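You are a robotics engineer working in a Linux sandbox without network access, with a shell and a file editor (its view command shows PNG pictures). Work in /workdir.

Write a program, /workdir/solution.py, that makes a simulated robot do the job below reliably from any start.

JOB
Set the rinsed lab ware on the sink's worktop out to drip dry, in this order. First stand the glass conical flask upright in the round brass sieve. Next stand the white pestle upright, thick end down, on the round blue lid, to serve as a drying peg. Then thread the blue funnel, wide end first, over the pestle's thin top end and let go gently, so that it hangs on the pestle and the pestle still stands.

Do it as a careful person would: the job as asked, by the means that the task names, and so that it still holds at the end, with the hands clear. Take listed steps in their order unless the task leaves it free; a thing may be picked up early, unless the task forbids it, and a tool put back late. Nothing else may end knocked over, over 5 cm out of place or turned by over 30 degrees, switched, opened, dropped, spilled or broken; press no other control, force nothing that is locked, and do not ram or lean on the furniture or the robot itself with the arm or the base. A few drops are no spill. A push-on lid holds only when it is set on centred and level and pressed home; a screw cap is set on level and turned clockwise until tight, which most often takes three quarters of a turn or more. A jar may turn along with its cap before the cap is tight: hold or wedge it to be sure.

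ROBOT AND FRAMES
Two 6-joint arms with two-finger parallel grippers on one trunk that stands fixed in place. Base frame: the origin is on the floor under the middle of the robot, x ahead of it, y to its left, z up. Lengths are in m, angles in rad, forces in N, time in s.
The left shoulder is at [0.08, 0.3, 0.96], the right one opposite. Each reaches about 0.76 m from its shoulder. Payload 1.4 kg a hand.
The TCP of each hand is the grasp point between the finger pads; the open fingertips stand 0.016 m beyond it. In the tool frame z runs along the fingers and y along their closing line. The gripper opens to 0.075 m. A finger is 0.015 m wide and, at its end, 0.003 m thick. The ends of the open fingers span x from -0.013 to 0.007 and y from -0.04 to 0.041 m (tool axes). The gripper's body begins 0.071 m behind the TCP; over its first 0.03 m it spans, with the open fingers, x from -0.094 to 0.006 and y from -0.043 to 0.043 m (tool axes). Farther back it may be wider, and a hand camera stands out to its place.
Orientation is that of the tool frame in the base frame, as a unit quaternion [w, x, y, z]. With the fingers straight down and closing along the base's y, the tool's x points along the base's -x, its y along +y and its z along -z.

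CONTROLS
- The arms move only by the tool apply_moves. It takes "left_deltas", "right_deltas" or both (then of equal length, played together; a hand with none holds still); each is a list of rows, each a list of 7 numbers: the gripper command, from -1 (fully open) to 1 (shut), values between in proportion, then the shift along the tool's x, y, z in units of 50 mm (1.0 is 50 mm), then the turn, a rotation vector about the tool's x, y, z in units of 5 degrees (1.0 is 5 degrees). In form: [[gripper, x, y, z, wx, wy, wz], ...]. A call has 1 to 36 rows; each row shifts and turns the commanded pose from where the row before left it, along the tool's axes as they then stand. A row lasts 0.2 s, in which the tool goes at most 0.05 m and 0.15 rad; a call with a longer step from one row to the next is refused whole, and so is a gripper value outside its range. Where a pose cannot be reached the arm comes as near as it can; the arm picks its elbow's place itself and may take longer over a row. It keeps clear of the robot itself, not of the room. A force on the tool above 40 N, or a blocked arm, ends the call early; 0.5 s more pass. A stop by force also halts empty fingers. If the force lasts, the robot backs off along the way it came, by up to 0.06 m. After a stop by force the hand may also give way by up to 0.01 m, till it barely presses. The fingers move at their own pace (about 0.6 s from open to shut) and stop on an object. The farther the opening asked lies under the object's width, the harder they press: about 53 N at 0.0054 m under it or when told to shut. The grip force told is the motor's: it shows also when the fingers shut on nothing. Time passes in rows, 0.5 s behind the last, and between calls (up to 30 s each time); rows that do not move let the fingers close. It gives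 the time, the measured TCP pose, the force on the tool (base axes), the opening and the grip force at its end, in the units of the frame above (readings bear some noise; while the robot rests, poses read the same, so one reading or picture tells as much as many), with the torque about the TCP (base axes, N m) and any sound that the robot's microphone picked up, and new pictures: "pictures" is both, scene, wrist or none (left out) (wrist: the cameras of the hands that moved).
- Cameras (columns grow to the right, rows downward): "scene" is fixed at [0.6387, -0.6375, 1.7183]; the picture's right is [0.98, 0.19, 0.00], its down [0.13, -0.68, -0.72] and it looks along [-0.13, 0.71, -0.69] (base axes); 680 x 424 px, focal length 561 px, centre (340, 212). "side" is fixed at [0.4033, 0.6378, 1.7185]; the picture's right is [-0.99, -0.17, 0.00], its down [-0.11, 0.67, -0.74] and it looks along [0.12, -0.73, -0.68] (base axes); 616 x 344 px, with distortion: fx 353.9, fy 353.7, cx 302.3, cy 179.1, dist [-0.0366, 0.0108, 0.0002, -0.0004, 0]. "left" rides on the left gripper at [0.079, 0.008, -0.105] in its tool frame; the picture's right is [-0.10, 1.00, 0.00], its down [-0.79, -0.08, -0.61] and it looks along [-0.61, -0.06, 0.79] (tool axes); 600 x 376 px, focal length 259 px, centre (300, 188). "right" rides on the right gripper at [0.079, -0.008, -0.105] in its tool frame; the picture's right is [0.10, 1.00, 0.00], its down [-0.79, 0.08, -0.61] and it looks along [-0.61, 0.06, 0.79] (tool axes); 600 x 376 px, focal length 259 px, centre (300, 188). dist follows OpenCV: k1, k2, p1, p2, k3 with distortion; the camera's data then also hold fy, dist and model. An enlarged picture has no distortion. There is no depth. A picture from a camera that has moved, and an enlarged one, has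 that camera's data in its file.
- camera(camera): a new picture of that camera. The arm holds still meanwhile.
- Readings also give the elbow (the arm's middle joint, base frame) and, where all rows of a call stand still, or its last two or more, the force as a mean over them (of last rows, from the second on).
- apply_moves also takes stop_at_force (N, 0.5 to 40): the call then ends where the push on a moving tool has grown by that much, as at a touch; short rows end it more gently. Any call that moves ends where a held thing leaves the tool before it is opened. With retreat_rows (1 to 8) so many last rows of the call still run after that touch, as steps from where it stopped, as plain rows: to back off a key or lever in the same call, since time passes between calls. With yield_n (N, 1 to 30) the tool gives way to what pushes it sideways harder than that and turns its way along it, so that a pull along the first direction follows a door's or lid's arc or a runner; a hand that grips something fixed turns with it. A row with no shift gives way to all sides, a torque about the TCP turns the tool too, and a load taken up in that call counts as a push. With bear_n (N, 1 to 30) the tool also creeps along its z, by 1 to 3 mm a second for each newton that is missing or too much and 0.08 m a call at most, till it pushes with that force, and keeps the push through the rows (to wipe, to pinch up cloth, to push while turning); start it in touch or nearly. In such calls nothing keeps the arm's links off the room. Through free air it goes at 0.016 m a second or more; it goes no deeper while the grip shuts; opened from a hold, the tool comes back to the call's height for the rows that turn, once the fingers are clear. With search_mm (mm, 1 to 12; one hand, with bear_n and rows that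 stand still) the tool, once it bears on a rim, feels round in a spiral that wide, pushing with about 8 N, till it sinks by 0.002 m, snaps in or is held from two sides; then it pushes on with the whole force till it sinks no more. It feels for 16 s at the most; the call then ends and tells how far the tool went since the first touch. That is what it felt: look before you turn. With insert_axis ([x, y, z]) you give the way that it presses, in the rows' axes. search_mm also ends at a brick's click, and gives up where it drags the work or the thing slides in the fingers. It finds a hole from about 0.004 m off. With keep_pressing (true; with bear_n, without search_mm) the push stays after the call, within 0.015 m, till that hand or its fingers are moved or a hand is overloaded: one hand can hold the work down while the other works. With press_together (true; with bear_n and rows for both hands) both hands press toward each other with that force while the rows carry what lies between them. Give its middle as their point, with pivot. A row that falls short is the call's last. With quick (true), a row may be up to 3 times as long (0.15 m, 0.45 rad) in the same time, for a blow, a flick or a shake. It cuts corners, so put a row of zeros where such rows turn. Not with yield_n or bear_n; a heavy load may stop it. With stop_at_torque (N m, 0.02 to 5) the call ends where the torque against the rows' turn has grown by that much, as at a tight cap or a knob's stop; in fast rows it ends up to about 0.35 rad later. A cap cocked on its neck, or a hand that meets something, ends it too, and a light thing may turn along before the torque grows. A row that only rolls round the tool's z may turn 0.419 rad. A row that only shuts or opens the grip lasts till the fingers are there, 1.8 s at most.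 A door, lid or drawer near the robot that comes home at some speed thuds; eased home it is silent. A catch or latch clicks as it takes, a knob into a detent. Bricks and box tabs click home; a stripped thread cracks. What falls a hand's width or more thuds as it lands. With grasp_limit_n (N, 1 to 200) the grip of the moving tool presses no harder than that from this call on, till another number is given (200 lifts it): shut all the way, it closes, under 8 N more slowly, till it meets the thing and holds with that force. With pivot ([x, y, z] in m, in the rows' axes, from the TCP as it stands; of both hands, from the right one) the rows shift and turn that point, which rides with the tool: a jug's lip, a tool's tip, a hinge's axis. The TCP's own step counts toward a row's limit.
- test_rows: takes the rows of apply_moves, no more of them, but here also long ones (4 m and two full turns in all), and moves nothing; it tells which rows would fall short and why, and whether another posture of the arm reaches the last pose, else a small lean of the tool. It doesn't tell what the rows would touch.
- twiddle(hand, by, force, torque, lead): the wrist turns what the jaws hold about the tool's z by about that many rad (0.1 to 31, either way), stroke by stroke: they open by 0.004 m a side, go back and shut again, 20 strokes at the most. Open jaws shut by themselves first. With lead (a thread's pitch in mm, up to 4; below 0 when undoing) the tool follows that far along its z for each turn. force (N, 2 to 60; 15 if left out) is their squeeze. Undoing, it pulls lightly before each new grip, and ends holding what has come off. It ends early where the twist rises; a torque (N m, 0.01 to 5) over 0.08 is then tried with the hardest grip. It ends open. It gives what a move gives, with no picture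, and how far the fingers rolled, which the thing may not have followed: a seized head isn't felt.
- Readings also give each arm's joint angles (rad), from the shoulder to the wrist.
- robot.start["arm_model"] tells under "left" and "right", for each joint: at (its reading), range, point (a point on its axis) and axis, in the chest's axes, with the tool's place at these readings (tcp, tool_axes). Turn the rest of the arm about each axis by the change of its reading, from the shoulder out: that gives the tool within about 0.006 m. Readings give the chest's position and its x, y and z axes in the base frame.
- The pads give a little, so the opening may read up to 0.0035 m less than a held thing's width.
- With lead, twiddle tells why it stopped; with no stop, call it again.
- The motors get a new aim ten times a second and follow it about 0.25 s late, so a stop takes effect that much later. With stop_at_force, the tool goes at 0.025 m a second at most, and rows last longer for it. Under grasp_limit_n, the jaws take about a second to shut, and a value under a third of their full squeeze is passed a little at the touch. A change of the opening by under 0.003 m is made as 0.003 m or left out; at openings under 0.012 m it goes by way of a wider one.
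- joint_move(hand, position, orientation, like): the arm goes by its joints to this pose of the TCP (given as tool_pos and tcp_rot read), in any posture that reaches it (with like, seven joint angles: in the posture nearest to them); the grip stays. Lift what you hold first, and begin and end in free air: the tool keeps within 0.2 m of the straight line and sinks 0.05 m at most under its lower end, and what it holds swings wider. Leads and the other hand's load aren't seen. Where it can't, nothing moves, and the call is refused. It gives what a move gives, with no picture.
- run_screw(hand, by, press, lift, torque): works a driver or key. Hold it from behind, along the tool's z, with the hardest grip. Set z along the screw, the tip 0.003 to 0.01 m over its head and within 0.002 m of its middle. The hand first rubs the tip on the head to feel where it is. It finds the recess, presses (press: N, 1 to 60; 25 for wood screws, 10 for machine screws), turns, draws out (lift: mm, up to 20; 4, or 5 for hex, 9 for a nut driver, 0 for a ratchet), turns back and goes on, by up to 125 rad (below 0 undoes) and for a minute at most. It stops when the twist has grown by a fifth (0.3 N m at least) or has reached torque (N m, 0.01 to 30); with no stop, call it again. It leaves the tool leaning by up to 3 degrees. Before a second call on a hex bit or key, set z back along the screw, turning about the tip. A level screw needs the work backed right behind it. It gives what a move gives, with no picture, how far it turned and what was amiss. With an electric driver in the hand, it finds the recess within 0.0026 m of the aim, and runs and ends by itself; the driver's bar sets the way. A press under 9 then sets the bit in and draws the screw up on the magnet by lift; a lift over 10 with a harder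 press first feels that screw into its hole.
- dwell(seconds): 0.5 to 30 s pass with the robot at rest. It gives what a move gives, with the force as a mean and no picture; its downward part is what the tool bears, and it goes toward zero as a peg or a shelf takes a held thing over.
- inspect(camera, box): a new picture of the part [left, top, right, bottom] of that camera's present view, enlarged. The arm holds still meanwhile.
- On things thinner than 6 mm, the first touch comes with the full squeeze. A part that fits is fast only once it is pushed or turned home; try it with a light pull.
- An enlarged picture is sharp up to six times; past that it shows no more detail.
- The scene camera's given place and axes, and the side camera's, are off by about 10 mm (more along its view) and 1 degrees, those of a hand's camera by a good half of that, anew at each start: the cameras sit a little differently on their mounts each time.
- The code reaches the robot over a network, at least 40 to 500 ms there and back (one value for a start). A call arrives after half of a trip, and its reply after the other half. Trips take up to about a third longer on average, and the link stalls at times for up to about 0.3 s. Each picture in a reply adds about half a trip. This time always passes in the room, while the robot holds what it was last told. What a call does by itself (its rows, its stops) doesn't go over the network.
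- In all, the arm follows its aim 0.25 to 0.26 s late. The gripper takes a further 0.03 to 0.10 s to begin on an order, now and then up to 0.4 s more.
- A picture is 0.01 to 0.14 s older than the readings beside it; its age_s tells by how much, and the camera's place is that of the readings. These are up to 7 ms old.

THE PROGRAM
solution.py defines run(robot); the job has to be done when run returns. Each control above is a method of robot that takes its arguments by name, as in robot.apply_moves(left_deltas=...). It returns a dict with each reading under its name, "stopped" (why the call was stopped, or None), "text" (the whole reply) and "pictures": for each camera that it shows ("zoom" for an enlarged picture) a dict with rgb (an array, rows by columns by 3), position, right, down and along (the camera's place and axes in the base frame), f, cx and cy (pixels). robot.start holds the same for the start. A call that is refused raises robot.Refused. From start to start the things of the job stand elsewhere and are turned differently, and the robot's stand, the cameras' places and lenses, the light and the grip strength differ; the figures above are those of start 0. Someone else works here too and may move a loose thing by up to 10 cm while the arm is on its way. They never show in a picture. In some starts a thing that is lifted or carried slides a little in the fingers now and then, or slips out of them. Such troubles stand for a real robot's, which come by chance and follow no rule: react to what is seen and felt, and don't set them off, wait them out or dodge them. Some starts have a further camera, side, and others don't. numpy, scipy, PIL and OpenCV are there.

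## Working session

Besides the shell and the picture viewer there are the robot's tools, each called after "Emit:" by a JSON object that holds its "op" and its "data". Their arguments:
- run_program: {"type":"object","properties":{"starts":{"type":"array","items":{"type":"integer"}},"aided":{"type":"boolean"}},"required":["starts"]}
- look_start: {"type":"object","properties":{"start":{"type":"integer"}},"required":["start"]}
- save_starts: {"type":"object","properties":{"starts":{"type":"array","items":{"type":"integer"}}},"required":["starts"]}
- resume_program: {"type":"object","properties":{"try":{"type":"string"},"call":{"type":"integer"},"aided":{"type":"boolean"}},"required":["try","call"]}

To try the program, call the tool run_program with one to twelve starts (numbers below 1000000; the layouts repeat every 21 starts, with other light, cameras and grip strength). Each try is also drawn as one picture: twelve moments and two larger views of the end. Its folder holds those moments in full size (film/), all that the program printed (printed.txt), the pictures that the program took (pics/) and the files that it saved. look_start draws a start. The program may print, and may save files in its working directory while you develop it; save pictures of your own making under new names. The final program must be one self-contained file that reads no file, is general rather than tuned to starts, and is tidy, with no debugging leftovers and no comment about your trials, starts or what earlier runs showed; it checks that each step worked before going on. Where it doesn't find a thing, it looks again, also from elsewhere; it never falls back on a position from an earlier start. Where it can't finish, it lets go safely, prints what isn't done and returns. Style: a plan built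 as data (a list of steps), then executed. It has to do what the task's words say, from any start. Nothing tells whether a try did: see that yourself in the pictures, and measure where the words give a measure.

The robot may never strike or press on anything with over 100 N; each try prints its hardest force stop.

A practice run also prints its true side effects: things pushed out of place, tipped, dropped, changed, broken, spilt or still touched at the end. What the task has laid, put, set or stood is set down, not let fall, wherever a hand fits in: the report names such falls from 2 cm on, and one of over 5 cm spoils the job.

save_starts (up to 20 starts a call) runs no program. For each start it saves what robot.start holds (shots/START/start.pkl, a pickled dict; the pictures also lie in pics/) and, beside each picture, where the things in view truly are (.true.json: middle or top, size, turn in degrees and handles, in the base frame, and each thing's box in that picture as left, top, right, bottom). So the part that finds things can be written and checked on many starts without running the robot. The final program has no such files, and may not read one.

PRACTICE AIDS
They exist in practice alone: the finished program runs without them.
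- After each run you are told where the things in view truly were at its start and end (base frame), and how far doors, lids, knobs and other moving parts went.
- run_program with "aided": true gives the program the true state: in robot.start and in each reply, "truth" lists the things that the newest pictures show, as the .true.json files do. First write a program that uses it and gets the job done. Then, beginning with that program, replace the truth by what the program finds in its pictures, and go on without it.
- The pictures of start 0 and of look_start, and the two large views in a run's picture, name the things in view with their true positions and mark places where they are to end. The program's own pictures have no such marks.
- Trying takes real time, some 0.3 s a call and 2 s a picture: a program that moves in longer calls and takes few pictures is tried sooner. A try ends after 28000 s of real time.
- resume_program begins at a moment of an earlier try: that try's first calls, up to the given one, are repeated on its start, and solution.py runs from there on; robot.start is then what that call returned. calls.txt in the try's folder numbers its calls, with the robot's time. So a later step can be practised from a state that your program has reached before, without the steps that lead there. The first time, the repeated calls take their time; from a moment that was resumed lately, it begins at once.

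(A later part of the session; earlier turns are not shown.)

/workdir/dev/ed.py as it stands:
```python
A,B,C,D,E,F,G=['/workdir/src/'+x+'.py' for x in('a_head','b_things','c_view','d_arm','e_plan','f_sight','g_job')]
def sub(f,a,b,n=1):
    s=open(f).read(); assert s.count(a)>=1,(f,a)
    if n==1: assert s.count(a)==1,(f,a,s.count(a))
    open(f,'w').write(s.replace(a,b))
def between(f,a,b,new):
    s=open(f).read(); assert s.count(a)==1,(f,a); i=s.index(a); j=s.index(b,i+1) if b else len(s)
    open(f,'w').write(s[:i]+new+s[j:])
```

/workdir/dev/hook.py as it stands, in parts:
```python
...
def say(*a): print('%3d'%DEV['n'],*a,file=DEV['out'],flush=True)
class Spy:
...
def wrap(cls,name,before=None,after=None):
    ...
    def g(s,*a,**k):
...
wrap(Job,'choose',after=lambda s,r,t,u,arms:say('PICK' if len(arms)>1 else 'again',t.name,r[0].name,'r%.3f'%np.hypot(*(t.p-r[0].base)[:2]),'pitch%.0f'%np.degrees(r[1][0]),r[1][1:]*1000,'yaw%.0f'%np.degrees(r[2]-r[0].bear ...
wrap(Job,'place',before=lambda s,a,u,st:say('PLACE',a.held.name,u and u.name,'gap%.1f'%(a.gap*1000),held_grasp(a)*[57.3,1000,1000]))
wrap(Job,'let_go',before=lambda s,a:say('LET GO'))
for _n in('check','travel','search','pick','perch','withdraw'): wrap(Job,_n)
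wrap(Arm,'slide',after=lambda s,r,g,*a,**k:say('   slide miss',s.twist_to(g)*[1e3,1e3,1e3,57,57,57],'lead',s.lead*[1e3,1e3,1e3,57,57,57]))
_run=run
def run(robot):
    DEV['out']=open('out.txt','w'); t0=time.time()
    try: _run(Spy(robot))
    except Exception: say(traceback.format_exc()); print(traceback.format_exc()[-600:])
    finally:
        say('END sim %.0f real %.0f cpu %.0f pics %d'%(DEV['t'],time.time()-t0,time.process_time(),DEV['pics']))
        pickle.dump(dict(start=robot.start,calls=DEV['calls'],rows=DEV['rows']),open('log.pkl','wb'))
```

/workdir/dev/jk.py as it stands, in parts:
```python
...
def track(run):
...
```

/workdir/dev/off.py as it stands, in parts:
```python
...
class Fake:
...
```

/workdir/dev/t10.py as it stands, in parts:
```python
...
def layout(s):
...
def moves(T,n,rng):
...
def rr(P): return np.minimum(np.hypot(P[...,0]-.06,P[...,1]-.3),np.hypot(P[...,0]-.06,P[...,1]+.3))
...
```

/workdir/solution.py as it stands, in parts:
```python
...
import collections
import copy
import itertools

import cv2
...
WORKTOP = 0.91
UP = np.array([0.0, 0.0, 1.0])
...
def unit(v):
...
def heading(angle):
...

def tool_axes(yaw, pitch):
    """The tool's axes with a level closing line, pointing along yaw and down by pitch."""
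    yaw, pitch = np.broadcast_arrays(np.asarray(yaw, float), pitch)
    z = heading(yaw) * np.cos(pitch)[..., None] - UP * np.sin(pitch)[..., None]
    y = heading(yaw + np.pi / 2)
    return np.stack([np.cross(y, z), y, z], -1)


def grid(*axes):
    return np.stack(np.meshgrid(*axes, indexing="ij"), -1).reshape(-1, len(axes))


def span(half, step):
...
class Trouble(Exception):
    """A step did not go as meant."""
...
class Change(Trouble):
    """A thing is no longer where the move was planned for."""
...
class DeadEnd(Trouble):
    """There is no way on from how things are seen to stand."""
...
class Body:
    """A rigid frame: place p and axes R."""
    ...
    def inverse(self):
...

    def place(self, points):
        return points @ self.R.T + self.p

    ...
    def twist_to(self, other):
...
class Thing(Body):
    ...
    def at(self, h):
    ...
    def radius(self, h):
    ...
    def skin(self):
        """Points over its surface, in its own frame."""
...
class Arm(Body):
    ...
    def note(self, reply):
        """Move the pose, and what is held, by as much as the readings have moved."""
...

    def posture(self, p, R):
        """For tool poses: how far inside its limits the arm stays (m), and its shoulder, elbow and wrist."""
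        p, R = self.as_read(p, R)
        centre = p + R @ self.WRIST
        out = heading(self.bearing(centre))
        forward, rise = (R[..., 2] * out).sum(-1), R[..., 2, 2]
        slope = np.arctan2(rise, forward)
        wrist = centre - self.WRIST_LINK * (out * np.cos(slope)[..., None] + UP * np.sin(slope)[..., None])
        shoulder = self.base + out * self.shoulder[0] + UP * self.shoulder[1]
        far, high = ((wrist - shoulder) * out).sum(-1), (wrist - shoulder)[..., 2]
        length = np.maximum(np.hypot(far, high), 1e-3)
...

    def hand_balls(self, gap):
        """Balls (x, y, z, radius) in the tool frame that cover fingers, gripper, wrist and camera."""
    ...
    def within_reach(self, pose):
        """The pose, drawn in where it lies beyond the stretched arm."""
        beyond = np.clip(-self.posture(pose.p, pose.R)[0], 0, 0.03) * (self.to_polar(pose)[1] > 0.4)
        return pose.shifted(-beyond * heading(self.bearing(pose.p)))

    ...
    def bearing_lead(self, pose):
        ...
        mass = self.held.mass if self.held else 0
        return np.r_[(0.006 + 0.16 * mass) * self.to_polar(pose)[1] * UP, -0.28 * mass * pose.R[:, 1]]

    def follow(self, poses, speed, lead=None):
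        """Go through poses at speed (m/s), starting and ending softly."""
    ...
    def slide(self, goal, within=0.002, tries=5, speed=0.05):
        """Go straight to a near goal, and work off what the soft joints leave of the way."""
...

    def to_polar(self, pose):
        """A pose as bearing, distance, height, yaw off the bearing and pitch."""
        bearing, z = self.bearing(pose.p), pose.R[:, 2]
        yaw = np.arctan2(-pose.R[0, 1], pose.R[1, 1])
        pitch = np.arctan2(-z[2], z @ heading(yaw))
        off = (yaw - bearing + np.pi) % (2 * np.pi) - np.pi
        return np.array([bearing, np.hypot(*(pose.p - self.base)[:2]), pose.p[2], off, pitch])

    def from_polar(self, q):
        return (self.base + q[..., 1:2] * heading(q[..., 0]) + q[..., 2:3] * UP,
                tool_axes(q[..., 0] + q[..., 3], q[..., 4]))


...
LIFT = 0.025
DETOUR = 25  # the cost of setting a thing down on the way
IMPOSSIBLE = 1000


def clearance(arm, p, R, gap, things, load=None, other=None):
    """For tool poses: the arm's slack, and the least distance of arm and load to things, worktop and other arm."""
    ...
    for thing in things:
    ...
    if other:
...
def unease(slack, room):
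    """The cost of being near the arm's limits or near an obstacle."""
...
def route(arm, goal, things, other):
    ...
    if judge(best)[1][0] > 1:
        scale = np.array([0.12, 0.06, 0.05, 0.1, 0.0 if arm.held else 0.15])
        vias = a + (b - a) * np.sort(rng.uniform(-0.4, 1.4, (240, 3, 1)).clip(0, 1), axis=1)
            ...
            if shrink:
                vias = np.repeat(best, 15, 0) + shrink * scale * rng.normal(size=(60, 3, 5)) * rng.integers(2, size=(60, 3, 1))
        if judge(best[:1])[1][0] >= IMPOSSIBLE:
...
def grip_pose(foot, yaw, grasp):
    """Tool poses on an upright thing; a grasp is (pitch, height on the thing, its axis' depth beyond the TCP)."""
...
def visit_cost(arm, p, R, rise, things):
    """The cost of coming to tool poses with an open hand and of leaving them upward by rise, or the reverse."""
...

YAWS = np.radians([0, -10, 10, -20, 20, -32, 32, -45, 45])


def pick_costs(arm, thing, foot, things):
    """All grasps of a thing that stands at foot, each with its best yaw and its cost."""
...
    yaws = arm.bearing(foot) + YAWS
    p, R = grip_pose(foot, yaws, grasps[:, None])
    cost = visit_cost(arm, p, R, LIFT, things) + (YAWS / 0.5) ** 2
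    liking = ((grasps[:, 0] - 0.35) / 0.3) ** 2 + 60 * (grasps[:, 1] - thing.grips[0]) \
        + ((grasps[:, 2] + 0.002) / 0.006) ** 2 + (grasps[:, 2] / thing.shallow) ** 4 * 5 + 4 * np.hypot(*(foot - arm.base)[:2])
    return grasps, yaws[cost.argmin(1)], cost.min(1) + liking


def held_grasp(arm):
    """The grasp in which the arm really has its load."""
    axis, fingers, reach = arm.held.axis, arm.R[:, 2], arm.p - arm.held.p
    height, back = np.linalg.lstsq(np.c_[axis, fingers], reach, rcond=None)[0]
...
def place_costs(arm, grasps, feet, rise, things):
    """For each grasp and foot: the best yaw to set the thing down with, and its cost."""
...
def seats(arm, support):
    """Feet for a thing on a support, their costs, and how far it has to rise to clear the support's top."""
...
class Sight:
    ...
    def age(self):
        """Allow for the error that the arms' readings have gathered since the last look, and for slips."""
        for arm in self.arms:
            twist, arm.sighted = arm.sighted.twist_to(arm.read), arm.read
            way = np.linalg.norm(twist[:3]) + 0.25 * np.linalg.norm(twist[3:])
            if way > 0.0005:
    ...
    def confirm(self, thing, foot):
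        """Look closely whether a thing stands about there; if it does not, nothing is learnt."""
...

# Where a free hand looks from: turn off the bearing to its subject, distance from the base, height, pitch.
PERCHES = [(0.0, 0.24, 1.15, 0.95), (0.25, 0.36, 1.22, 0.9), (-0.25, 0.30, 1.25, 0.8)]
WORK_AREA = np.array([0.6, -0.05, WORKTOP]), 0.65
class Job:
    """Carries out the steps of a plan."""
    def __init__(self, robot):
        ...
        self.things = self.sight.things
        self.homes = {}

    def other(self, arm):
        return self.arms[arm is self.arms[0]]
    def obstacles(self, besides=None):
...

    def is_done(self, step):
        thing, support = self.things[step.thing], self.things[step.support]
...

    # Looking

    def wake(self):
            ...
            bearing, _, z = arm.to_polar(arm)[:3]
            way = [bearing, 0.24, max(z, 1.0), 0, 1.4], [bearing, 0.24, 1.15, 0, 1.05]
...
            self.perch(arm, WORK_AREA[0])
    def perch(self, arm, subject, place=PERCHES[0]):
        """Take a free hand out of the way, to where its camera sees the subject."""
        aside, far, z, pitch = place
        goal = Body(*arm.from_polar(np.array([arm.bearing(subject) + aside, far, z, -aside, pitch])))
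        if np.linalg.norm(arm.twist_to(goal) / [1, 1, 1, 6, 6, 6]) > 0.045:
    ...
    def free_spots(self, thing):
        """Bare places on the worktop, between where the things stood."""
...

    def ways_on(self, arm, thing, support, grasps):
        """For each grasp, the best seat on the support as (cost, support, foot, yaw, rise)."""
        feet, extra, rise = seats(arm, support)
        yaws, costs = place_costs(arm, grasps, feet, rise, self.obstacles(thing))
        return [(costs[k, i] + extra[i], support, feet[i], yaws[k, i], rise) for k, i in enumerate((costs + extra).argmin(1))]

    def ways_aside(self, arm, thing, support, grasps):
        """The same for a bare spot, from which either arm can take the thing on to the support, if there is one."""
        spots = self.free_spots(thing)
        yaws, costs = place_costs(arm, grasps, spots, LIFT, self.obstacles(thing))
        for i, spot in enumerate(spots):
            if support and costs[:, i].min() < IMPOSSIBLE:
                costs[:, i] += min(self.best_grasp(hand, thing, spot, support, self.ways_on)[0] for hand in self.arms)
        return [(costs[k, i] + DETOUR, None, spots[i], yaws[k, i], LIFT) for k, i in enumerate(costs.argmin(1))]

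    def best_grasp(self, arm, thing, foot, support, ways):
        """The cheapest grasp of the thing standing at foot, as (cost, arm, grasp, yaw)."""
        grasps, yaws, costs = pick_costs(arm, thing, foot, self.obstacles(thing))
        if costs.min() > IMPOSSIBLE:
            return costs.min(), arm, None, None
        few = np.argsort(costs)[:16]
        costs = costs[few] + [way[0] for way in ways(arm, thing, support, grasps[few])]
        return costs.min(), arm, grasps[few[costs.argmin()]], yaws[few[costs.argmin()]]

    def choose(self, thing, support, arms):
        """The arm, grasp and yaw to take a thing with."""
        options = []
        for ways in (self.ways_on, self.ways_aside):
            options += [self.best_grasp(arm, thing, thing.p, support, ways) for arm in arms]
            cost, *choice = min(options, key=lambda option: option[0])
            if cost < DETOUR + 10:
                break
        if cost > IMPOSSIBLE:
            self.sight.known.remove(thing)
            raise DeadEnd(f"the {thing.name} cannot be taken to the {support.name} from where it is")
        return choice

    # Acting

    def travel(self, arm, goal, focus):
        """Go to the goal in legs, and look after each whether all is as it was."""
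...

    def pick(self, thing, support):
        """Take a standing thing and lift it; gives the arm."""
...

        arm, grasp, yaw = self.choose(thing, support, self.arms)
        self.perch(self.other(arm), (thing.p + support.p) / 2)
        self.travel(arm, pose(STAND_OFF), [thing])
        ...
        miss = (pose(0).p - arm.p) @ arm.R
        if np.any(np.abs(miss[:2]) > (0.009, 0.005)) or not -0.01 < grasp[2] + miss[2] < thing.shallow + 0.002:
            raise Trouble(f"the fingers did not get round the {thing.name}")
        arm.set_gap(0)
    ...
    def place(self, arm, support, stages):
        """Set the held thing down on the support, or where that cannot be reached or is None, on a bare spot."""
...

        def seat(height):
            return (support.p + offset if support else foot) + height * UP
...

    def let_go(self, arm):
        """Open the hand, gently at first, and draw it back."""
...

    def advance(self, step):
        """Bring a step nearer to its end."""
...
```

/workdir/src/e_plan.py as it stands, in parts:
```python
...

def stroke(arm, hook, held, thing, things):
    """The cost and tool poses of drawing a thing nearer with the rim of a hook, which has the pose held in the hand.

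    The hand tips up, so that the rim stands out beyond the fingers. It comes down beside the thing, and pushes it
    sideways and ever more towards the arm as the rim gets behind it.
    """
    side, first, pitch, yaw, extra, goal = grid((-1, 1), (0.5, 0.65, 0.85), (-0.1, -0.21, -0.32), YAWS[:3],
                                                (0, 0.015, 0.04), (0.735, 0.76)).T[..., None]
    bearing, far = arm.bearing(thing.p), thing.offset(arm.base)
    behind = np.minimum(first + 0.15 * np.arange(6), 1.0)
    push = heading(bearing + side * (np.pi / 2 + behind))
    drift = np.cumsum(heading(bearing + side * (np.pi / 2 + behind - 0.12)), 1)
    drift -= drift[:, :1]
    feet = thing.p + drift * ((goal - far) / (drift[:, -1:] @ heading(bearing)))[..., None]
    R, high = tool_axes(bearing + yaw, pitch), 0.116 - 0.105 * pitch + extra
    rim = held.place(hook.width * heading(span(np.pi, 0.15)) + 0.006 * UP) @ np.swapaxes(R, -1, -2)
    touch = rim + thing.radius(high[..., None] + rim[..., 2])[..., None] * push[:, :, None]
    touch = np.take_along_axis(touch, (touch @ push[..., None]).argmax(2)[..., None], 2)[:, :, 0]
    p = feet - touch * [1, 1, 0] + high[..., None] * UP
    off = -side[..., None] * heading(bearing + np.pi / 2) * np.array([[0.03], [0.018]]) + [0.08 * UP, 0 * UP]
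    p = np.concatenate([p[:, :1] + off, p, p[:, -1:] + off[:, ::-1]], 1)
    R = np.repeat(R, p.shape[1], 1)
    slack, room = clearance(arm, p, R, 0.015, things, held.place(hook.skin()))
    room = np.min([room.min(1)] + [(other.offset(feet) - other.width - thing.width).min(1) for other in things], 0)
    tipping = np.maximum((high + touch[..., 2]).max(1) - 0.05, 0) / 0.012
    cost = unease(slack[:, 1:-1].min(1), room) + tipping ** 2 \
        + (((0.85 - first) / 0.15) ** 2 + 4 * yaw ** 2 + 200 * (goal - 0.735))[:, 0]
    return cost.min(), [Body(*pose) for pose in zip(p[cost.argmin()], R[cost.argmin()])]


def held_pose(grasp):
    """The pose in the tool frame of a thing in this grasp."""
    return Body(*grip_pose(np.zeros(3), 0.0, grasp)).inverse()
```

```bash
cd /workdir/dev; python - <<'E'
from ed import *
sub(A,'import copy\n','import copy\nimport functools\n')
between(A,'def tool_axes(','def grid(','''def tool_axes(yaw, pitch, roll=0.0):
    """The tool's axes, pointing along yaw and down by pitch, with the closing line rolled out of the level."""
    yaw, pitch, roll = np.broadcast_arrays(np.asarray(yaw, float), pitch, roll)
    z = heading(yaw) * np.cos(pitch)[..., None] - UP * np.sin(pitch)[..., None]
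    level = heading(yaw + np.pi / 2)
    y = level * np.cos(roll)[..., None] + np.cross(z, level) * np.sin(roll)[..., None]
    return np.stack([np.cross(y, z), y, z], -1)


''')
between(D,'    def to_polar(',None,'''    def to_polar(self, pose):
        """A pose as bearing, distance, height, yaw off the bearing, pitch and roll."""
        bearing, z = self.bearing(pose.p), pose.R[:, 2]
        off = (np.arctan2(z[1], z[0]) - bearing + np.pi) % (2 * np.pi) - np.pi
        return np.array([bearing, self.distance(pose.p), pose.p[2], off, np.arctan2(-z[2], np.hypot(*z[:2])),
                         np.arctan2(pose.R[2, 1], -pose.R[2, 0])])

    def from_polar(self, q):
        bearing, distance, height, off, pitch, roll = np.moveaxis(q, -1, 0)
        return (self.base + distance[..., None] * heading(bearing) + height[..., None] * UP,
                tool_axes(bearing + off, pitch, roll))
''')
sub(D,'''    def posture(''','''    def distance(self, p):
        return np.hypot(p[..., 1] - self.base[1], p[..., 0] - self.base[0])

    def posture(''')
sub(D,'(self.to_polar(pose)[1] > 0.4)','(self.distance(pose.p) > 0.4)')
sub(D,'''        return np.r_[(0.006 + 0.16 * mass) * self.to_polar(pose)[1] * UP, -0.28 * mass * pose.R[:, 1]]''',
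'''        across = heading(self.bearing(pose.p) + np.pi / 2)
        return np.r_[(0.006 + 0.16 * mass) * self.distance(pose.p) * UP, -0.28 * mass * across]''')
sub(E,'0.0 if arm.held else 0.15])','0.0 if arm.held else 0.15, 0.0])')
sub(E,'size=(60, 3, 5)','size=(60, 3, 6)')
sub(E,'''    grasps = grid(np.radians([-12, -8, -4, 0, 4, 8, 14, 20, 26]), thing.grips, np.linspace(-0.002, thing.shallow, 4))
''','''    grasps = grid(PITCHES, thing.grips, np.linspace(-0.002, thing.shallow, 4))
''')
sub(E,'''YAWS = np.radians([0, -10, 10, -20, 20, -32, 32, -45, 45])


''','')
sub(E,'''IMPOSSIBLE = 1000
''','''IMPOSSIBLE = 1000
YAWS = np.radians([0, -10, 10, -20, 20, -32, 32, -45, 45])
PITCHES = np.radians([-12, -8, -4, 0, 4, 8, 14, 20, 26, 33, 41, 50])
''')
between(E,'def pick_costs(','def held_grasp(','''def pick_costs(arm, thing, foot, things):
    """The possible grasps of a thing that stands at foot, each with its best yaw and its cost."""
    grasps = grid(PITCHES, thing.grips, np.linspace(-0.002, thing.shallow, 4))
    pitch, height, depth = grasps.T
    yaws = arm.bearing(foot) + YAWS
    costs = visit_cost(arm, *grip_pose(foot, yaws, grasps[:, None]), LIFT, things) + (YAWS / 0.5) ** 2
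    total = costs.min(1) + ((pitch - 0.35) / 0.3) ** 2 + 60 * (height - thing.grips[0]) \\
        + ((depth + 0.002) / 0.006) ** 2 + 5 * (depth / thing.shallow) ** 4 + 4 * arm.distance(foot)
    best = np.arange(0, len(grasps), 4) + total.reshape(-1, 4).argmin(1)
    best = best[total[best] < IMPOSSIBLE]
    return grasps[best], yaws[costs[best].argmin(1)], total[best]


''')
between(E,'def stroke(','def held_pose(','''def stroke(arm, hook, held, thing, things):
    """The cost and tool poses of drawing a thing nearer with the rim of a hook, which has the pose held in the hand.

    The hand turns so that the rim stands out beyond the fingers. It comes down beside the thing, and pushes it
    sideways and ever more towards the arm as the rim gets behind it. The rim has to touch it low, lest it tip.
    """
    side, pitch, roll, yaw, extra, first = grid((-1, 1), (0, -0.15, -0.3, -0.45), (0, 0.45, 0.85, 1.25),
                                                (-0.17, 0.05, 0.3, 0.55), (0.01, 0.025, 0.05), (0.5, 0.65, 0.85)).T
    bearing = arm.bearing(thing.p)
    R = tool_axes(bearing + side * yaw, pitch, -side * roll)
    hand, load = arm.hand_balls(0.015), held.place(hook.skin())
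    high = extra - np.minimum((R[:, 2] @ hand[:, :3].T - hand[:, 3]).min(1), (R[:, 2] @ load.T).min(1) + 0.005)
    behind = np.minimum(first[:, None] + 0.15 * np.arange(6), 1.0)
    push, drift = (heading(bearing + side[:, None] * (np.pi / 2 + behind - lag)) for lag in (0, 0.12))
    drift = np.cumsum(drift, 1) - drift[:, :1]
    drift *= (NEAR_ENOUGH - arm.distance(thing.p)) / (drift[:, -1:] @ heading(bearing))[..., None]
    rim = held.place(hook.width * heading(span(np.pi, 0.15)) + 0.006 * UP) @ np.swapaxes(R, -1, -2)
    touch = rim[:, None] + thing.radius(high[:, None] + rim[..., 2])[:, None, :, None] * push[:, :, None]
    touch = np.take_along_axis(touch, (touch @ push[..., None]).argmax(2)[..., None], 2)[:, :, 0]
    at_thing = thing.p - touch * [1, 1, 0] + high[:, None, None] * UP
    cost = unease(arm.posture(at_thing + drift, R[:, None])[0].min(1), 1) + ((0.85 - first) / 0.15) ** 2 + 2 * roll ** 2 \\
        + (np.maximum(high + touch[..., 2].max(1) - 0.045, 0) / 0.012) ** 2
    few = np.argsort(cost)[:200]
    R, at_thing, drift = R[few, None], at_thing[few], drift[few]
    off = -side[few, None, None] * heading(bearing + np.pi / 2) * [[0.03], [0.018]] + [0.08 * UP, 0 * UP]
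    p = at_thing + drift
    p = np.concatenate([p[:, :1] + off, p, p[:, -1:] + off[:, ::-1]], 1)
    room = np.min([clearance(arm, p, R, 0.015, things, load)[1].min(1)]
                  + [(other.offset(thing.p + drift) - other.width - thing.width).min(1) for other in things], 0)
    body = held.place(hook.skin()[hook.skin()[:, 2] > 0.04])
    snagged = clearance(arm, at_thing, R, 0.015, [thing], body)[1].min(1) < 0.002
    cost = cost[few] + unease(1, room) + IMPOSSIBLE * snagged
    return cost.min(), [Body(place, R[cost.argmin(), 0]) for place in p[cost.argmin()]]


''')
sub(E,'''DETOUR = 25''','''NEAR_ENOUGH = 0.745  # from this distance, an arm can take a thing with ease
DETOUR = 25''')

between(G,'Step = ','# Where a free hand','''# thing: what the hand takes    target: what it is brought to
# off: how far from the target's middle the thing may end (m)    lean: how far it may lean then (degrees)
# stages: the heights over its seat at which it is measured on the way down, and the error allowed to the side (m)
Fetch = collections.namedtuple("Fetch", "words thing target")
Put = collections.namedtuple("Put", "words thing target off lean stages")

PLAN = [
    Fetch("have the flask within reach, drawing it nearer with the funnel if need be", "funnel", "flask"),
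    Put("stand the flask upright in the sieve", "flask", "sieve", 0.055, 6, ((0.008, 0.008), (-0.001, 0.015))),
    Put("stand the pestle upright on the lid", "pestle", "lid", 0.045, 5, ((0.006, 0.006), (-0.0025, 0.012))),
    Put("hang the funnel on the pestle", "funnel", "pestle", 0.012, 25,
        ((0.025, 0.005), (0.007, 0.0025), (0.001, 0.004))),
]
SET_ASIDE = ((0.006, 0.008), (-0.002, 0.015))
PATIENCE = 30

''')
sub(G,'''        self.homes = {}
''','''        self.homes = {}
        self.reach = dict.fromkeys(self.things.values(), 0.785)
''')
between(G,'    def is_done(','    # Looking','''    def distance(self, thing):
        return min(arm.distance(thing.p) for arm in self.arms)

    def is_done(self, step):
        thing, target = self.things[step.thing], self.things[step.target]
        if isinstance(step, Fetch):
            return self.distance(target) < self.reach[target]
        if not all(body in self.sight.known and body in self.obstacles() for body in (thing, target)):
            return False
        rest = 0 if target.room else target.height - target.floor
        miss = thing.at(rest) - target.at(target.floor + rest)
        return np.hypot(*miss[:2]) < step.off and abs(miss[2]) < 0.008 and thing.tilt < step.lean

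''')
sub(G,'''            way = [bearing, 0.24, max(z, 1.0), 0, 1.4], [bearing, 0.24, 1.15, 0, 1.05]
            arm.follow([Body(*arm.from_polar(np.array(q))) for q in way], 0.18)''','''            way = [bearing, 0.24, max(z, 1.0), 0, 1.4, 0], [bearing, 0.24, 1.15, 0, 1.05, 0]
            arm.follow([Body(*arm.from_polar(np.array(q))) for q in way], 0.18)''')
sub(G,'far, z, -aside, pitch])))','far, z, -aside, pitch, 0])))')
between(G,'    def ways_on(','    # Acting','''    def ways_on(self, arm, thing, support, grasps):
        """For each grasp, the best Way to set the thing on the support."""
        feet, extra, rise = seats(arm, support)
        yaws, costs = place_costs(arm, grasps, feet, rise, self.obstacles(thing))
        costs += extra
        return [Way(costs[k, i], feet[i], yaws[k, i], rise) for k, i in enumerate(costs.argmin(1))]

    def ways_aside(self, arm, thing, aim, grasps):
        """The same for a bare spot: one from which an arm can go on with the aim, or else one near its first place."""
        spots = self.free_spots(thing)
        yaws, costs = place_costs(arm, grasps, spots, LIFT, self.obstacles(thing))
        for i in np.flatnonzero(costs.min(0) < IMPOSSIBLE):
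            costs[:, i] += min(self.best_grasp(hand, thing, spots[i], aim)[0] for hand in self.arms) if aim \\
                else 200 * np.linalg.norm(spots[i] - self.homes[thing])
        return [Way(costs[k, i] + DETOUR, spots[i], yaws[k, i], LIFT) for k, i in enumerate(costs.argmin(1))]

    def aim(self, step):
        """A function that tells what it would cost an arm to finish the step from each of some grasps."""
        thing, target = self.things[step.thing], self.things[step.target]

        @functools.lru_cache(None)
        def drawing(arm, *grasp):
            others = [other for other in self.obstacles(thing) if other is not target]
            return stroke(arm, thing, held_pose(np.array(grasp)), target, others)[0]

        if isinstance(step, Fetch):
            return lambda arm, grasps: [drawing(arm, *grasp) for grasp in grasps]
        return lambda arm, grasps: [way.cost for way in self.ways_on(arm, thing, target, grasps)]

    def best_grasp(self, arm, thing, foot, aim):
        """The cheapest grasp of the thing standing at foot, as (cost, arm, grasp, yaw)."""
        grasps, yaws, costs = pick_costs(arm, thing, foot, self.obstacles(thing))
        if not len(grasps):
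            return np.inf, arm, None, None
        costs += aim(arm, grasps)
        return costs.min(), arm, grasps[costs.argmin()], yaws[costs.argmin()]

    def choose(self, thing, aim, arms):
        """The arm, grasp and yaw to take a thing with: straight to the aim, or by way of a bare spot."""
        def detour(arm, grasps):
            return [way.cost for way in self.ways_aside(arm, thing, aim, grasps)]

        options = []
        for how in (aim, detour):
            options += [self.best_grasp(arm, thing, thing.p, how) for arm in arms]
            cost, *choice = min(options, key=lambda option: option[0])
            if cost < DETOUR + 10:
                break
        if cost > IMPOSSIBLE:
            self.note_shortfall(thing)
            self.sight.known.remove(thing)
            raise DeadEnd(f"the {thing.name} cannot be taken to where it is needed")
        return choice

    def note_shortfall(self, thing):
        """Remember that the thing could not be taken from as far as it stands."""
        self.reach[thing] = max(NEAR_ENOUGH + 0.01, min(self.reach[thing], self.distance(thing) - 0.008))

''')
sub(G,'def pick(self, thing, support):','def pick(self, thing, target, aim):')
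sub(G,'self.choose(thing, support,','self.choose(thing, aim,',0)
sub(G,'(thing.p + support.p) / 2','(thing.p + target.p) / 2')
sub(G,'''        if np.any(np.abs(miss[:2]) > (0.009, 0.005)) or not -0.01 < grasp[2] + miss[2] < thing.shallow + 0.002:
''','''        if grasp[2] + miss[2] > thing.shallow + 0.002:
            self.note_shortfall(thing)
            raise Trouble(f"the fingers fall short of the {thing.name}")
        if np.any(np.abs(miss) > (0.009, 0.005, 0.012)):
''')
between(G,'    def place(','        def seat(','''    def place(self, arm, way, support=None, stages=SET_ASIDE):
        """Set the held thing down that Way, on the support or on the worktop."""
        thing, (cost, foot, yaw, rise) = arm.held, way
        if cost > IMPOSSIBLE:
            raise DeadEnd(f"no place within reach for the {thing.name}")
        focus, offset = ([thing, support], foot - support.p) if support else ([thing], None)
        *above, (depth, leeway) = ((rise, 0.007),) + stages

''')
sub(G,'''    def let_go(''','''    def draw_nearer(self, arm, thing):
        """Draw a standing thing towards the arm with the rim of what it holds."""
        focus = [arm.held, thing]
        self.perch(self.other(arm), thing.p)
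        for _ in range(3):
            cost, way = stroke(arm, arm.held, arm.inverse() @ arm.held, thing, self.obstacles(thing))
            if cost > IMPOSSIBLE:
                raise DeadEnd(f"the {thing.name} is out of reach")
            if np.linalg.norm(arm.twist_to(way[0]) / [1, 1, 1, 6, 6, 6]) < 0.035:
                break
            self.travel(arm, arm.within_reach(way[0]), focus)
        self.sight.known.remove(thing)
        for pose in way:
            arm.slide(pose, 0.004, 3, 0.035)
        if not self.sight.confirm(thing, thing.p + way[-1].p - way[0].p):
            raise Change(f"the {thing.name} has not come as far as meant")

    def let_go(''')
between(G,'    def advance(','        for arm in self.arms:\n            self.perch(arm, np.mean([thing.p for thing in self.homes] or [WORK_AREA[0]], 0))\n        if self.sight.known:','''    def put_back(self):
        """Set down whatever is held, as near to its first place as may be."""
        for arm in self.arms:
            if arm.held:
                self.place(arm, self.ways_aside(arm, arm.held, None, held_grasp(arm)[None])[0])

    def advance(self, step):
        """Bring a step nearer to its end."""
        thing, target, aim = self.things[step.thing], self.things[step.target], self.aim(step)
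        arm = next((arm for arm in self.arms if arm.held is thing), None)
        if not arm:
            self.put_back()
            arm = self.pick(thing, target, aim)
        grasps = held_grasp(arm)[None]
        cost = aim(arm, grasps)[0]
        detour = self.ways_aside(arm, thing, aim, grasps)[0] if cost > DETOUR + 10 else None
        if detour and detour.cost < cost:
            self.place(arm, detour)
        elif isinstance(step, Fetch):
            self.draw_nearer(arm, target)
        else:
            self.place(arm, self.ways_on(arm, thing, target, grasps)[0], target, step.stages)

    def withdraw(self):
        """Put down what is still held, take both hands clear, and look over the work."""
        self.put_back()
''')
sub(E,'''def clearance(''','''Way = collections.namedtuple("Way", "cost foot yaw rise")


def clearance(''')
sub(E,'''50])


Way''','''50])

# A way to set a thing down: where its foot goes, where the fingers point, and from how high it comes.
Way''')
H='/workdir/dev/hook.py'
between(H,"wrap(Job,'place'","wrap(Job,'let_go'","""wrap(Job,'place',before=lambda s,a,w,u=None,st=0:say('PLACE',a.held.name,u and u.name,'gap%.1f'%(a.gap*1000),held_grasp(a)*[57.3,1000,1000],'cost%.0f'%w.cost))
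_stroke=stroke
def stroke(arm,hook,held,thing,things):
    c,w=_stroke(arm,hook,held,thing,things)
    if arm.held: say('stroke',arm.name,'r%.0f cost%.0f'%(1e3*arm.distance(thing.p),c),arm.to_polar(w[2])*[57.3,1e3,1e3,57.3,57.3,57.3],'shift',(w[-1].p-w[0].p)*1e3)
    return c,w
""")
sub(H,"'perch','withdraw')","'perch','withdraw','draw_nearer')")
sub(H,"""    try: _run(Spy(robot))
""","""    spy=Spy(robot)
    if 'RESUME' in globals():
        spy.start=pickle.load(open('/workdir/runs/%s/log.pkl'%RESUME[0],'rb'))['start']; init=Job.__init__
        def resumed(s,r):
            init(s,r)
            for a in s.arms: a.note(robot.start); a.aim=Body(*RESUME[1][a.name]); a.sighted=a.read
        Job.__init__=resumed
    try: _run(spy)
""")
sub(H,'dict(start=robot.start,','dict(start=spy.start,')
E
cat > res.py <<'E'
# res.py RUN CALL: append the resume data to solution.py
from jk import *
aims={}
for n,a,q,gap in track(sys.argv[1]):
    if n<=int(sys.argv[2]): aims[a.name]=(a.aim.p.tolist(),a.aim.R.tolist())
open('/workdir/solution.py','a').write('\nRESUME=%r\n'%((sys.argv[1],aims),))
E
cat > h2.py <<'E'
from t10 import *
def rollout(J):
    o=[]
    for _ in range(8):
        step=next((s for s in PLAN if not J.is_done(s)),None)
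        if not step: return o
        th,ta,aim=J.things[step.thing],J.things[step.target],J.aim(step)
        try: a,g,y=J.choose(th,aim,J.arms)
        except Trouble as e:
            J.sight.known.append(th)
            if step is PLAN[1] and not J.is_done(PLAN[0]): continue
            return o+['FAIL '+th.name]
        c=aim(a,g[None])[0]; d=J.ways_aside(a,th,aim,g[None])[0] if c>DETOUR+10 else None
        x='%s%s%.0f p%.0f d%.0f c%.0f'%(th.name[:2],a.name[0].upper(),1e3*a.distance(th.p),np.degrees(g[0]),g[2]*1e3,min(c,999))
        if d and d.cost<c: th.p=d.foot; x+=' RELAY'
        elif isinstance(step,Fetch):
            w=stroke(a,th,held_pose(g),ta,[t for t in J.obstacles(th) if t is not ta])[1]
            x+=' HOOK r%.0f %s'%(1e3*a.distance(ta.p),(a.to_polar(w[2])*[57.3,1e3,1e3,57.3,57.3,57.3])[2:].astype(int)); v=ta.p+w[-1].p-w[0].p-a.base; ta.p=a.base+unit(v*[1,1,0])*.745+WORKTOP*UP
        else: th.p=J.ways_on(a,th,ta,g[None])[0].foot
        if c>12 or step is PLAN[1] or 'HOOK' in x: o.append(x)
    return o+['LOOP']
def job(s,T):
    J=Job(Fake(pickle.load(open(f'../shots/{s}/start.pkl','rb'))))
    for k,t in J.things.items(): t.p=T[k].copy(); J.homes[t]=t.p.copy(); J.sight.known.append(t)
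    return J
if __name__=='__main__':
  rng=np.random.default_rng(1)
  for s in eval(sys.argv[1]):
    T=layout(s); P=moves(T,400,rng); P=P[rr(P)>.785][:int(sys.argv[2])]
    for i,p in enumerate(P):
        J=job(s,T); J.things['flask'].p=p; t0=time.time()
        if s==19 and i==0: J.things['flask'].p=T['flask']; J.reach[J.things['flask']]=.765
        print(s,' | '.join(rollout(J)),'%.0fs'%(time.time()-t0),flush=True)
E
timeout 570 python h2.py '(19,5,12,1,10,20,3,9,0,2,6,17)' 2
```

```text
19 fuR615 p33 d-2 c3 HOOK r794 [1057   20  -17  -25] | flL704 p8 d-2 c1 1s
19 fuR615 p41 d6 c27 HOOK r863 [1045  -34   -8   71] | flR745 p0 d3 c3 2s
5 fuL674 p26 d2 c49 HOOK r836 [1085   34  -25  -48] | flL745 p4 d3 c1 2s
5 FAIL funnel 2s
12 fuR425 p41 d-2 c57 HOOK r835 [1042    1  -17  -71] | flR745 p0 d3 c999 RELAY | flL708 p4 d-2 c2 15s
12 fuR425 p50 d-2 c14 HOOK r820 [1037   36   -8  -48] | flR745 p4 d9 c999 RELAY | flL708 p4 d-2 c2 12s
1 fuR466 p50 d-2 c13 HOOK r823 [1055   -5   -8    0] | flL718 p8 d-2 c1 1s
1 fuL642 p33 d2 c3 HOOK r806 [1064   20  -17  -25] | flL745 p4 d9 c1 1s
10 FAIL funnel 2s
10 fuL534 p41 d-2 c14 HOOK r845 [1021  -34   -8   71] | flL745 p0 d3 c3 1s
20 fuL447 p26 d-2 c1 HOOK r786 [1064   20  -17  -25] | flL745 p4 d3 c1 1s
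20 fuL447 p33 d-2 c3 HOOK r807 [1047   34  -17  -48] | flL745 p4 d3 c1 1s
3 fuL718 p14 d2 c11 HOOK r792 [1080   -5  -25    0] | flL745 p-8 d14 c4 1s
3 fuR508 p50 d-2 c16 HOOK r847 [1041   18   -8  -71] | flL663 p20 d-2 c0 1s
9 fuR458 p50 d-2 c2 HOOK r810 [1055   -6   -8    0] | flR745 p4 d3 c999 RELAY | flL707 p8 d-2 c1 12s
9 fuR458 p33 d-2 c18 HOOK r837 [1045   15  -25  -71] | flL770 p-4 d9 c3 1s
0 fuR629 p33 d-2 c3 HOOK r804 [1064  -20  -17   25] | flR745 p0 d9 c1 1s
0 fuR629 p33 d-2 c3 HOOK r807 [1043   34  -17  -48] | flL699 p14 d-2 c0 1s
2 fuL389 p33 d-2 c1 HOOK r791 [1057  -20  -17   25] | flL745 p4 d3 c1 1s
2 fuL389 p33 d-2 c1 HOOK r788 [1057  -20  -17   25] | flL745 p4 d3 c1 1s
6 fuR409 p50 d-2 c9 HOOK r819 [1054   -7  -17    0] | flR745 p-4 d-2 c6 1s
6 fuL560 p33 d-2 c6 HOOK r797 [1057  -20  -17   25] | flL745 p4 d3 c1 1s
17 fuR402 p50 d-2 c4 HOOK r799 [1050  -21   -8   25] | flR745 p-4 d3 c8 1s
17 fuR402 p50 d-2 c3 HOOK r802 [1055   -7   -8    0] | flR745 p-4 d3 c8 1s
```

```bash
cd /workdir; ls; wc -l src/*.py dev/hook.py; cat build.sh; cat src/a_head.py src/b_things.py
```

```text
__pycache__
build.sh
dev
pics
runs
shots
solution.py
src
start0
  121 src/a_head.py
  127 src/b_things.py
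  178 src/c_view.py
  161 src/d_arm.py
  175 src/e_plan.py
  164 src/f_sight.py
  362 src/g_job.py
   95 dev/hook.py
 1383 total
cd /workdir; cat src/a_head.py src/b_things.py src/c_view.py src/d_arm.py src/e_plan.py src/f_sight.py src/g_job.py > solution.py
[ "$1" = final ] || cat dev/hook.py >> solution.py
python -m py_compile solution.py && wc -l solution.py
"""Set the rinsed lab ware out to drip dry: flask in the sieve, pestle on the lid, funnel on the pestle."""
import collections
import copy
import functools
import itertools

import cv2
import numpy as np
from scipy.ndimage import gaussian_filter1d, grey_dilation
from scipy.spatial.transform import Rotation

WORKTOP = 0.91
UP = np.array([0.0, 0.0, 1.0])
SEEN = 0.03  # the evidence from which a thing counts as seen in a picture

# The things are solids of revolution. Lengths in mm, profiles as (radius, height) from the axis round to the axis.
#   profile: the outer shape       rings: profile corners that show as whole circles (glass)
#   bulk: what to keep clear of    floor: the height at which another thing rests on it
#   grip: heights to take it at, the best first    room: how far off its middle a thing may be set
#   shallow: how far beyond the TCP its axis may lie in a grasp    mass: in g
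SHAPES = {
    "flask": dict(profile=[(0, 0), (41, 3), (15.9, 109), (15.9, 142), (17.7, 144.3), (0, 144.3)],
                  rings=(1, 4), grip=(122, 132), shallow=14, mass=220, faintest=0.28, band=1.2),
    "pestle": dict(profile=[(0, 0), (9.5, 0), (15.5, 4.5), (17.7, 11), (17.3, 18), (12, 40), (10, 52), (9, 116),
                            (6.5, 120), (0, 120)], grip=(98, 108), shallow=10, mass=200, floor=47.5, faintest=0.4),
    "funnel": dict(profile=[(0, 0), (57.5, 0), (57.5, 6), (8.1, 72), (5.9, 125), (0, 125)], grip=(100, 112),
                   shallow=10, mass=100,
                   bulk=[(0, 0), (77, 0), (77, 4), (57.5, 6), (8.1, 72), (5.9, 125), (0, 125)]),
    "sieve": dict(profile=[(0, 0), (100, 0), (100, 50), (0, 50)], floor=10, room=30,
                  bulk=[(0, 0), (100, 0), (100, 50), (97, 50), (97, 10), (0, 10)]),
    "lid": dict(profile=[(0, 0), (67.5, 0), (67.5, 12), (0, 12)], floor=3, room=15,
                bulk=[(0, 0), (67.5, 0), (67.5, 12), (65, 12), (65, 3), (0, 3)]),
}


def unit(v):
    return v / np.maximum(np.linalg.norm(v, axis=-1, keepdims=True), 1e-12)


def turn(rotvec):
    return Rotation.from_rotvec(rotvec).as_matrix()


def rotvec_of(R):
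    return Rotation.from_matrix(R).as_rotvec()


def swing(a, b):
    """The smallest rotation that takes direction a to direction b."""
    axis = np.cross(a, b)
    return turn(unit(axis) * np.arctan2(np.linalg.norm(axis), np.dot(a, b)))


def heading(angle):
    return np.stack([np.cos(angle), np.sin(angle), np.zeros_like(angle)], -1)


def tool_axes(yaw, pitch, roll=0.0):
    """The tool's axes, pointing along yaw and down by pitch, with the closing line rolled out of the level."""
    yaw, pitch, roll = np.broadcast_arrays(np.asarray(yaw, float), pitch, roll)
    z = heading(yaw) * np.cos(pitch)[..., None] - UP * np.sin(pitch)[..., None]
    level = heading(yaw + np.pi / 2)
    y = level * np.cos(roll)[..., None] + np.cross(z, level) * np.sin(roll)[..., None]
    return np.stack([np.cross(y, z), y, z], -1)


def grid(*axes):
    return np.stack(np.meshgrid(*axes, indexing="ij"), -1).reshape(-1, len(axes))


def span(half, step):
    n = int(round(half / step))
    return np.arange(-n, n + 1) * step


class Trouble(Exception):
    """A step did not go as meant."""
    weight = 2


class Change(Trouble):
    """A thing is no longer where the move was planned for."""
    weight = 1


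class DeadEnd(Trouble):
    """There is no way on from how things are seen to stand."""
    weight = 7


class Body:
    """A rigid frame: place p and axes R."""

    def __init__(self, p, R=None):
        self.p = np.array(p, float)
        self.R = np.eye(3) if R is None else np.array(R, float)

    def __matmul__(self, other):
        return Body(self.p + self.R @ other.p, self.R @ other.R)

    def inverse(self):
        return Body(-self.R.T @ self.p, self.R.T)

    def place(self, points):
        return points @ self.R.T + self.p

    def put(self, other):
        self.p, self.R = other.p.copy(), other.R.copy()

    def shifted(self, by):
        return Body(self.p + by, self.R)

    def moved(self, twist):
        """A copy, shifted by twist[:3] and turned about its origin by twist[3:]."""
        twin = copy.copy(self)
        twin.p, twin.R = self.p + twist[:3], turn(twist[3:]) @ self.R
        return twin

    def twist_to(self, other):
        return np.r_[other.p - self.p, rotvec_of(other.R @ self.R.T)]


class Thing(Body):
    """A solid of revolution; p is the middle of its foot, the z of R its axis."""
    CELL, REACH, BELOW = 0.002, 0.24, 0.12

    def __init__(self, name, p=(0, 0, WORKTOP), R=None):
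        super().__init__(p, R)
        shape = SHAPES[name]
        self.name = name
        self.profile = np.array(shape["profile"]) / 1000
        self.bulk = np.array(shape.get("bulk", shape["profile"])) / 1000
        self.rings, self.faintest = shape.get("rings", ()), shape.get("faintest", 0.62)
        self.grips = np.array(shape.get("grip", ())) / 1000
        self.floor, self.room, self.band, self.shallow, self.mass = (
            shape.get(key, 0) / 1000 for key in ("floor", "room", "band", "shallow", "mass"))
        self.width, self.height = self.profile.max(0)
        free = np.ones((int(0.4 / self.CELL), int(self.REACH / self.CELL)), np.uint8)
        cv2.fillPoly(free, [np.round((self.bulk + [0, self.BELOW]) / self.CELL).astype(np.int32)], 0)
        self.field = cv2.distanceTransform(free, cv2.DIST_L2, 5) * self.CELL

    @property
    def axis(self):
        return self.R[:, 2]

    @property
    def middle(self):
        return self.at(self.height / 2)

    @property
    def tilt(self):
        return np.degrees(np.arccos(np.clip(self.axis[2], -1, 1)))

    def at(self, h):
        return self.p + h * self.axis

    def offset(self, points):
        """How far points lie to the side of its foot."""
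        return np.linalg.norm((points - self.p)[..., :2], axis=-1)

    def radius(self, h):
        return np.interp(h, self.profile[1:-1, 1], self.profile[1:-1, 0])

    def distance(self, points):
        q = (points - self.p) @ self.R
        rows, cols = self.field.shape
        row = np.clip((q[..., 2] + self.BELOW) / self.CELL + 0.5, 0, rows - 1).astype(int)
        col = np.minimum(np.hypot(q[..., 0], q[..., 1]) / self.CELL + 0.5, cols - 1).astype(int)
        return self.field[row, col]

    def skin(self):
        """Points over its surface, in its own frame."""
        rings = [(self.bulk[:, 0].max(), 0.0)] + [(self.radius(h), h) for h in self.height * np.array([0.2, 0.4, 0.65, 1])]
        return np.vstack([r * heading(np.linspace(0, 2 * np.pi, max(4, int(r / 0.003)), endpoint=False)) + h * UP
                          for r, h in rings])

    def outline(self, eye, count=120):
        """About so many points and tangents of the edges that it shows to a camera at eye."""
        step = (2 * self.height + 8 * self.width) / count
        e = self.R.T @ (eye - self.p)
        facing = np.arctan2(e[1], e[0])
        corner, side = self.profile, np.diff(self.profile, axis=0)
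        normal = unit(side[:, ::-1] * [1, -1])
        cosine = (normal * (corner[:-1] - [0, e[2]])).sum(1) / np.maximum(normal[:, 0] * np.hypot(*e[:2]), 1e-9)
        limb = np.arccos(np.clip(cosine, -1, 1))
        points, tangents = [], []
        for k, sign in itertools.product(range(1, len(side)), (-1, 1)):
            if side[k - 1, 0] * side[k, 1] > side[k - 1, 1] * side[k, 0]:
                low, high = (0, np.pi) if k in self.rings else sorted(limb[k - 1:k + 1])
                angle = facing + sign * (low + (high - low) * spread((high - low) * corner[k, 0], step))
                points.append(corner[k, 0] * heading(angle) + corner[k, 1] * UP)
                tangents.append(heading(angle + np.pi / 2))
            if abs(cosine[k]) < 1:
                plane = np.array([heading(facing + sign * limb[k]), UP])
                along = spread(np.hypot(*side[k]), step)[:, None]
                points.append((corner[k] + along * side[k]) @ plane)
                tangents.append(np.ones_like(along) * unit(side[k]) @ plane)
        points, tangents = np.vstack(points) @ self.R.T + self.p, np.vstack(tangents) @ self.R.T
        if self.rings:
            return points, tangents
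        shown = ~self.pierced(eye, points, -0.0007)[0].any(1)
        return points[shown], tangents[shown]

    def pierced(self, eye, points, margin):
        """For samples along the rays from eye: whether they are inside, their radii, and how far towards the point."""
        e, rays = self.R.T @ (eye - self.p), (points - eye) @ self.R
        length = np.linalg.norm(rays, axis=1, keepdims=True)
        size = np.hypot(self.height / 2, self.width)
        t = (rays / length @ (self.height / 2 * UP - e))[:, None] + np.linspace(-size, size, 40)
        q = e + t[..., None] * (rays / length)[:, None]
        r, h = np.hypot(q[..., 0], q[..., 1]), q[..., 2]
        return (np.abs(h - self.height / 2) < self.height / 2 + margin) & (r < self.radius(h) + margin), r, t / length

    def hides(self, eye, points):
        """Which of the points it hides from a camera at eye; a dish does so with its wall alone."""
        inside, r, way = self.pierced(eye, points, 0.002)
        return (inside & (way > 0) & (way < 1) & (r > (self.width - 0.006 if self.room else -1))).any(1)


def spread(length, step):
    """Fractions that lie about step apart along a length."""
    n = int(round(length / step))
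    return (np.arange(n) + 0.5) / max(n, 1)


class Fingers(Body):
    """The two fingers' edges as their own hand's camera sees them; the frame is the tool's."""
    EDGE = np.array([(-39.5, 1.6, -22), (-5.8, 0, 16), (6.8, 0, 16), (6.8, 3, 16), (6.8, 7.7, -10.2),
                     (6.8, 21, -42)]) / 1000

    def __init__(self, arm):
        super().__init__(arm.p, arm.R)
        self.gap, self.faintest, self.band = arm.gap, 0.5, 0

    @property
    def middle(self):
        return self.p

    def outline(self, eye, count=120):
        points, tangents = [], []
        for sign in (-1, 1):
            edge = (self.EDGE + [0, self.gap / 2, 0]) * [1, sign, 1]
            for a, b in zip(edge, edge[1:]):
                along = spread(np.linalg.norm(b - a), 0.26 / count)[:, None]
                points.append(a + along * (b - a))
                tangents.append(np.ones_like(along) * unit(b - a))
        return np.vstack(points) @ self.R.T + self.p, np.vstack(tangents) @ self.R.T
```

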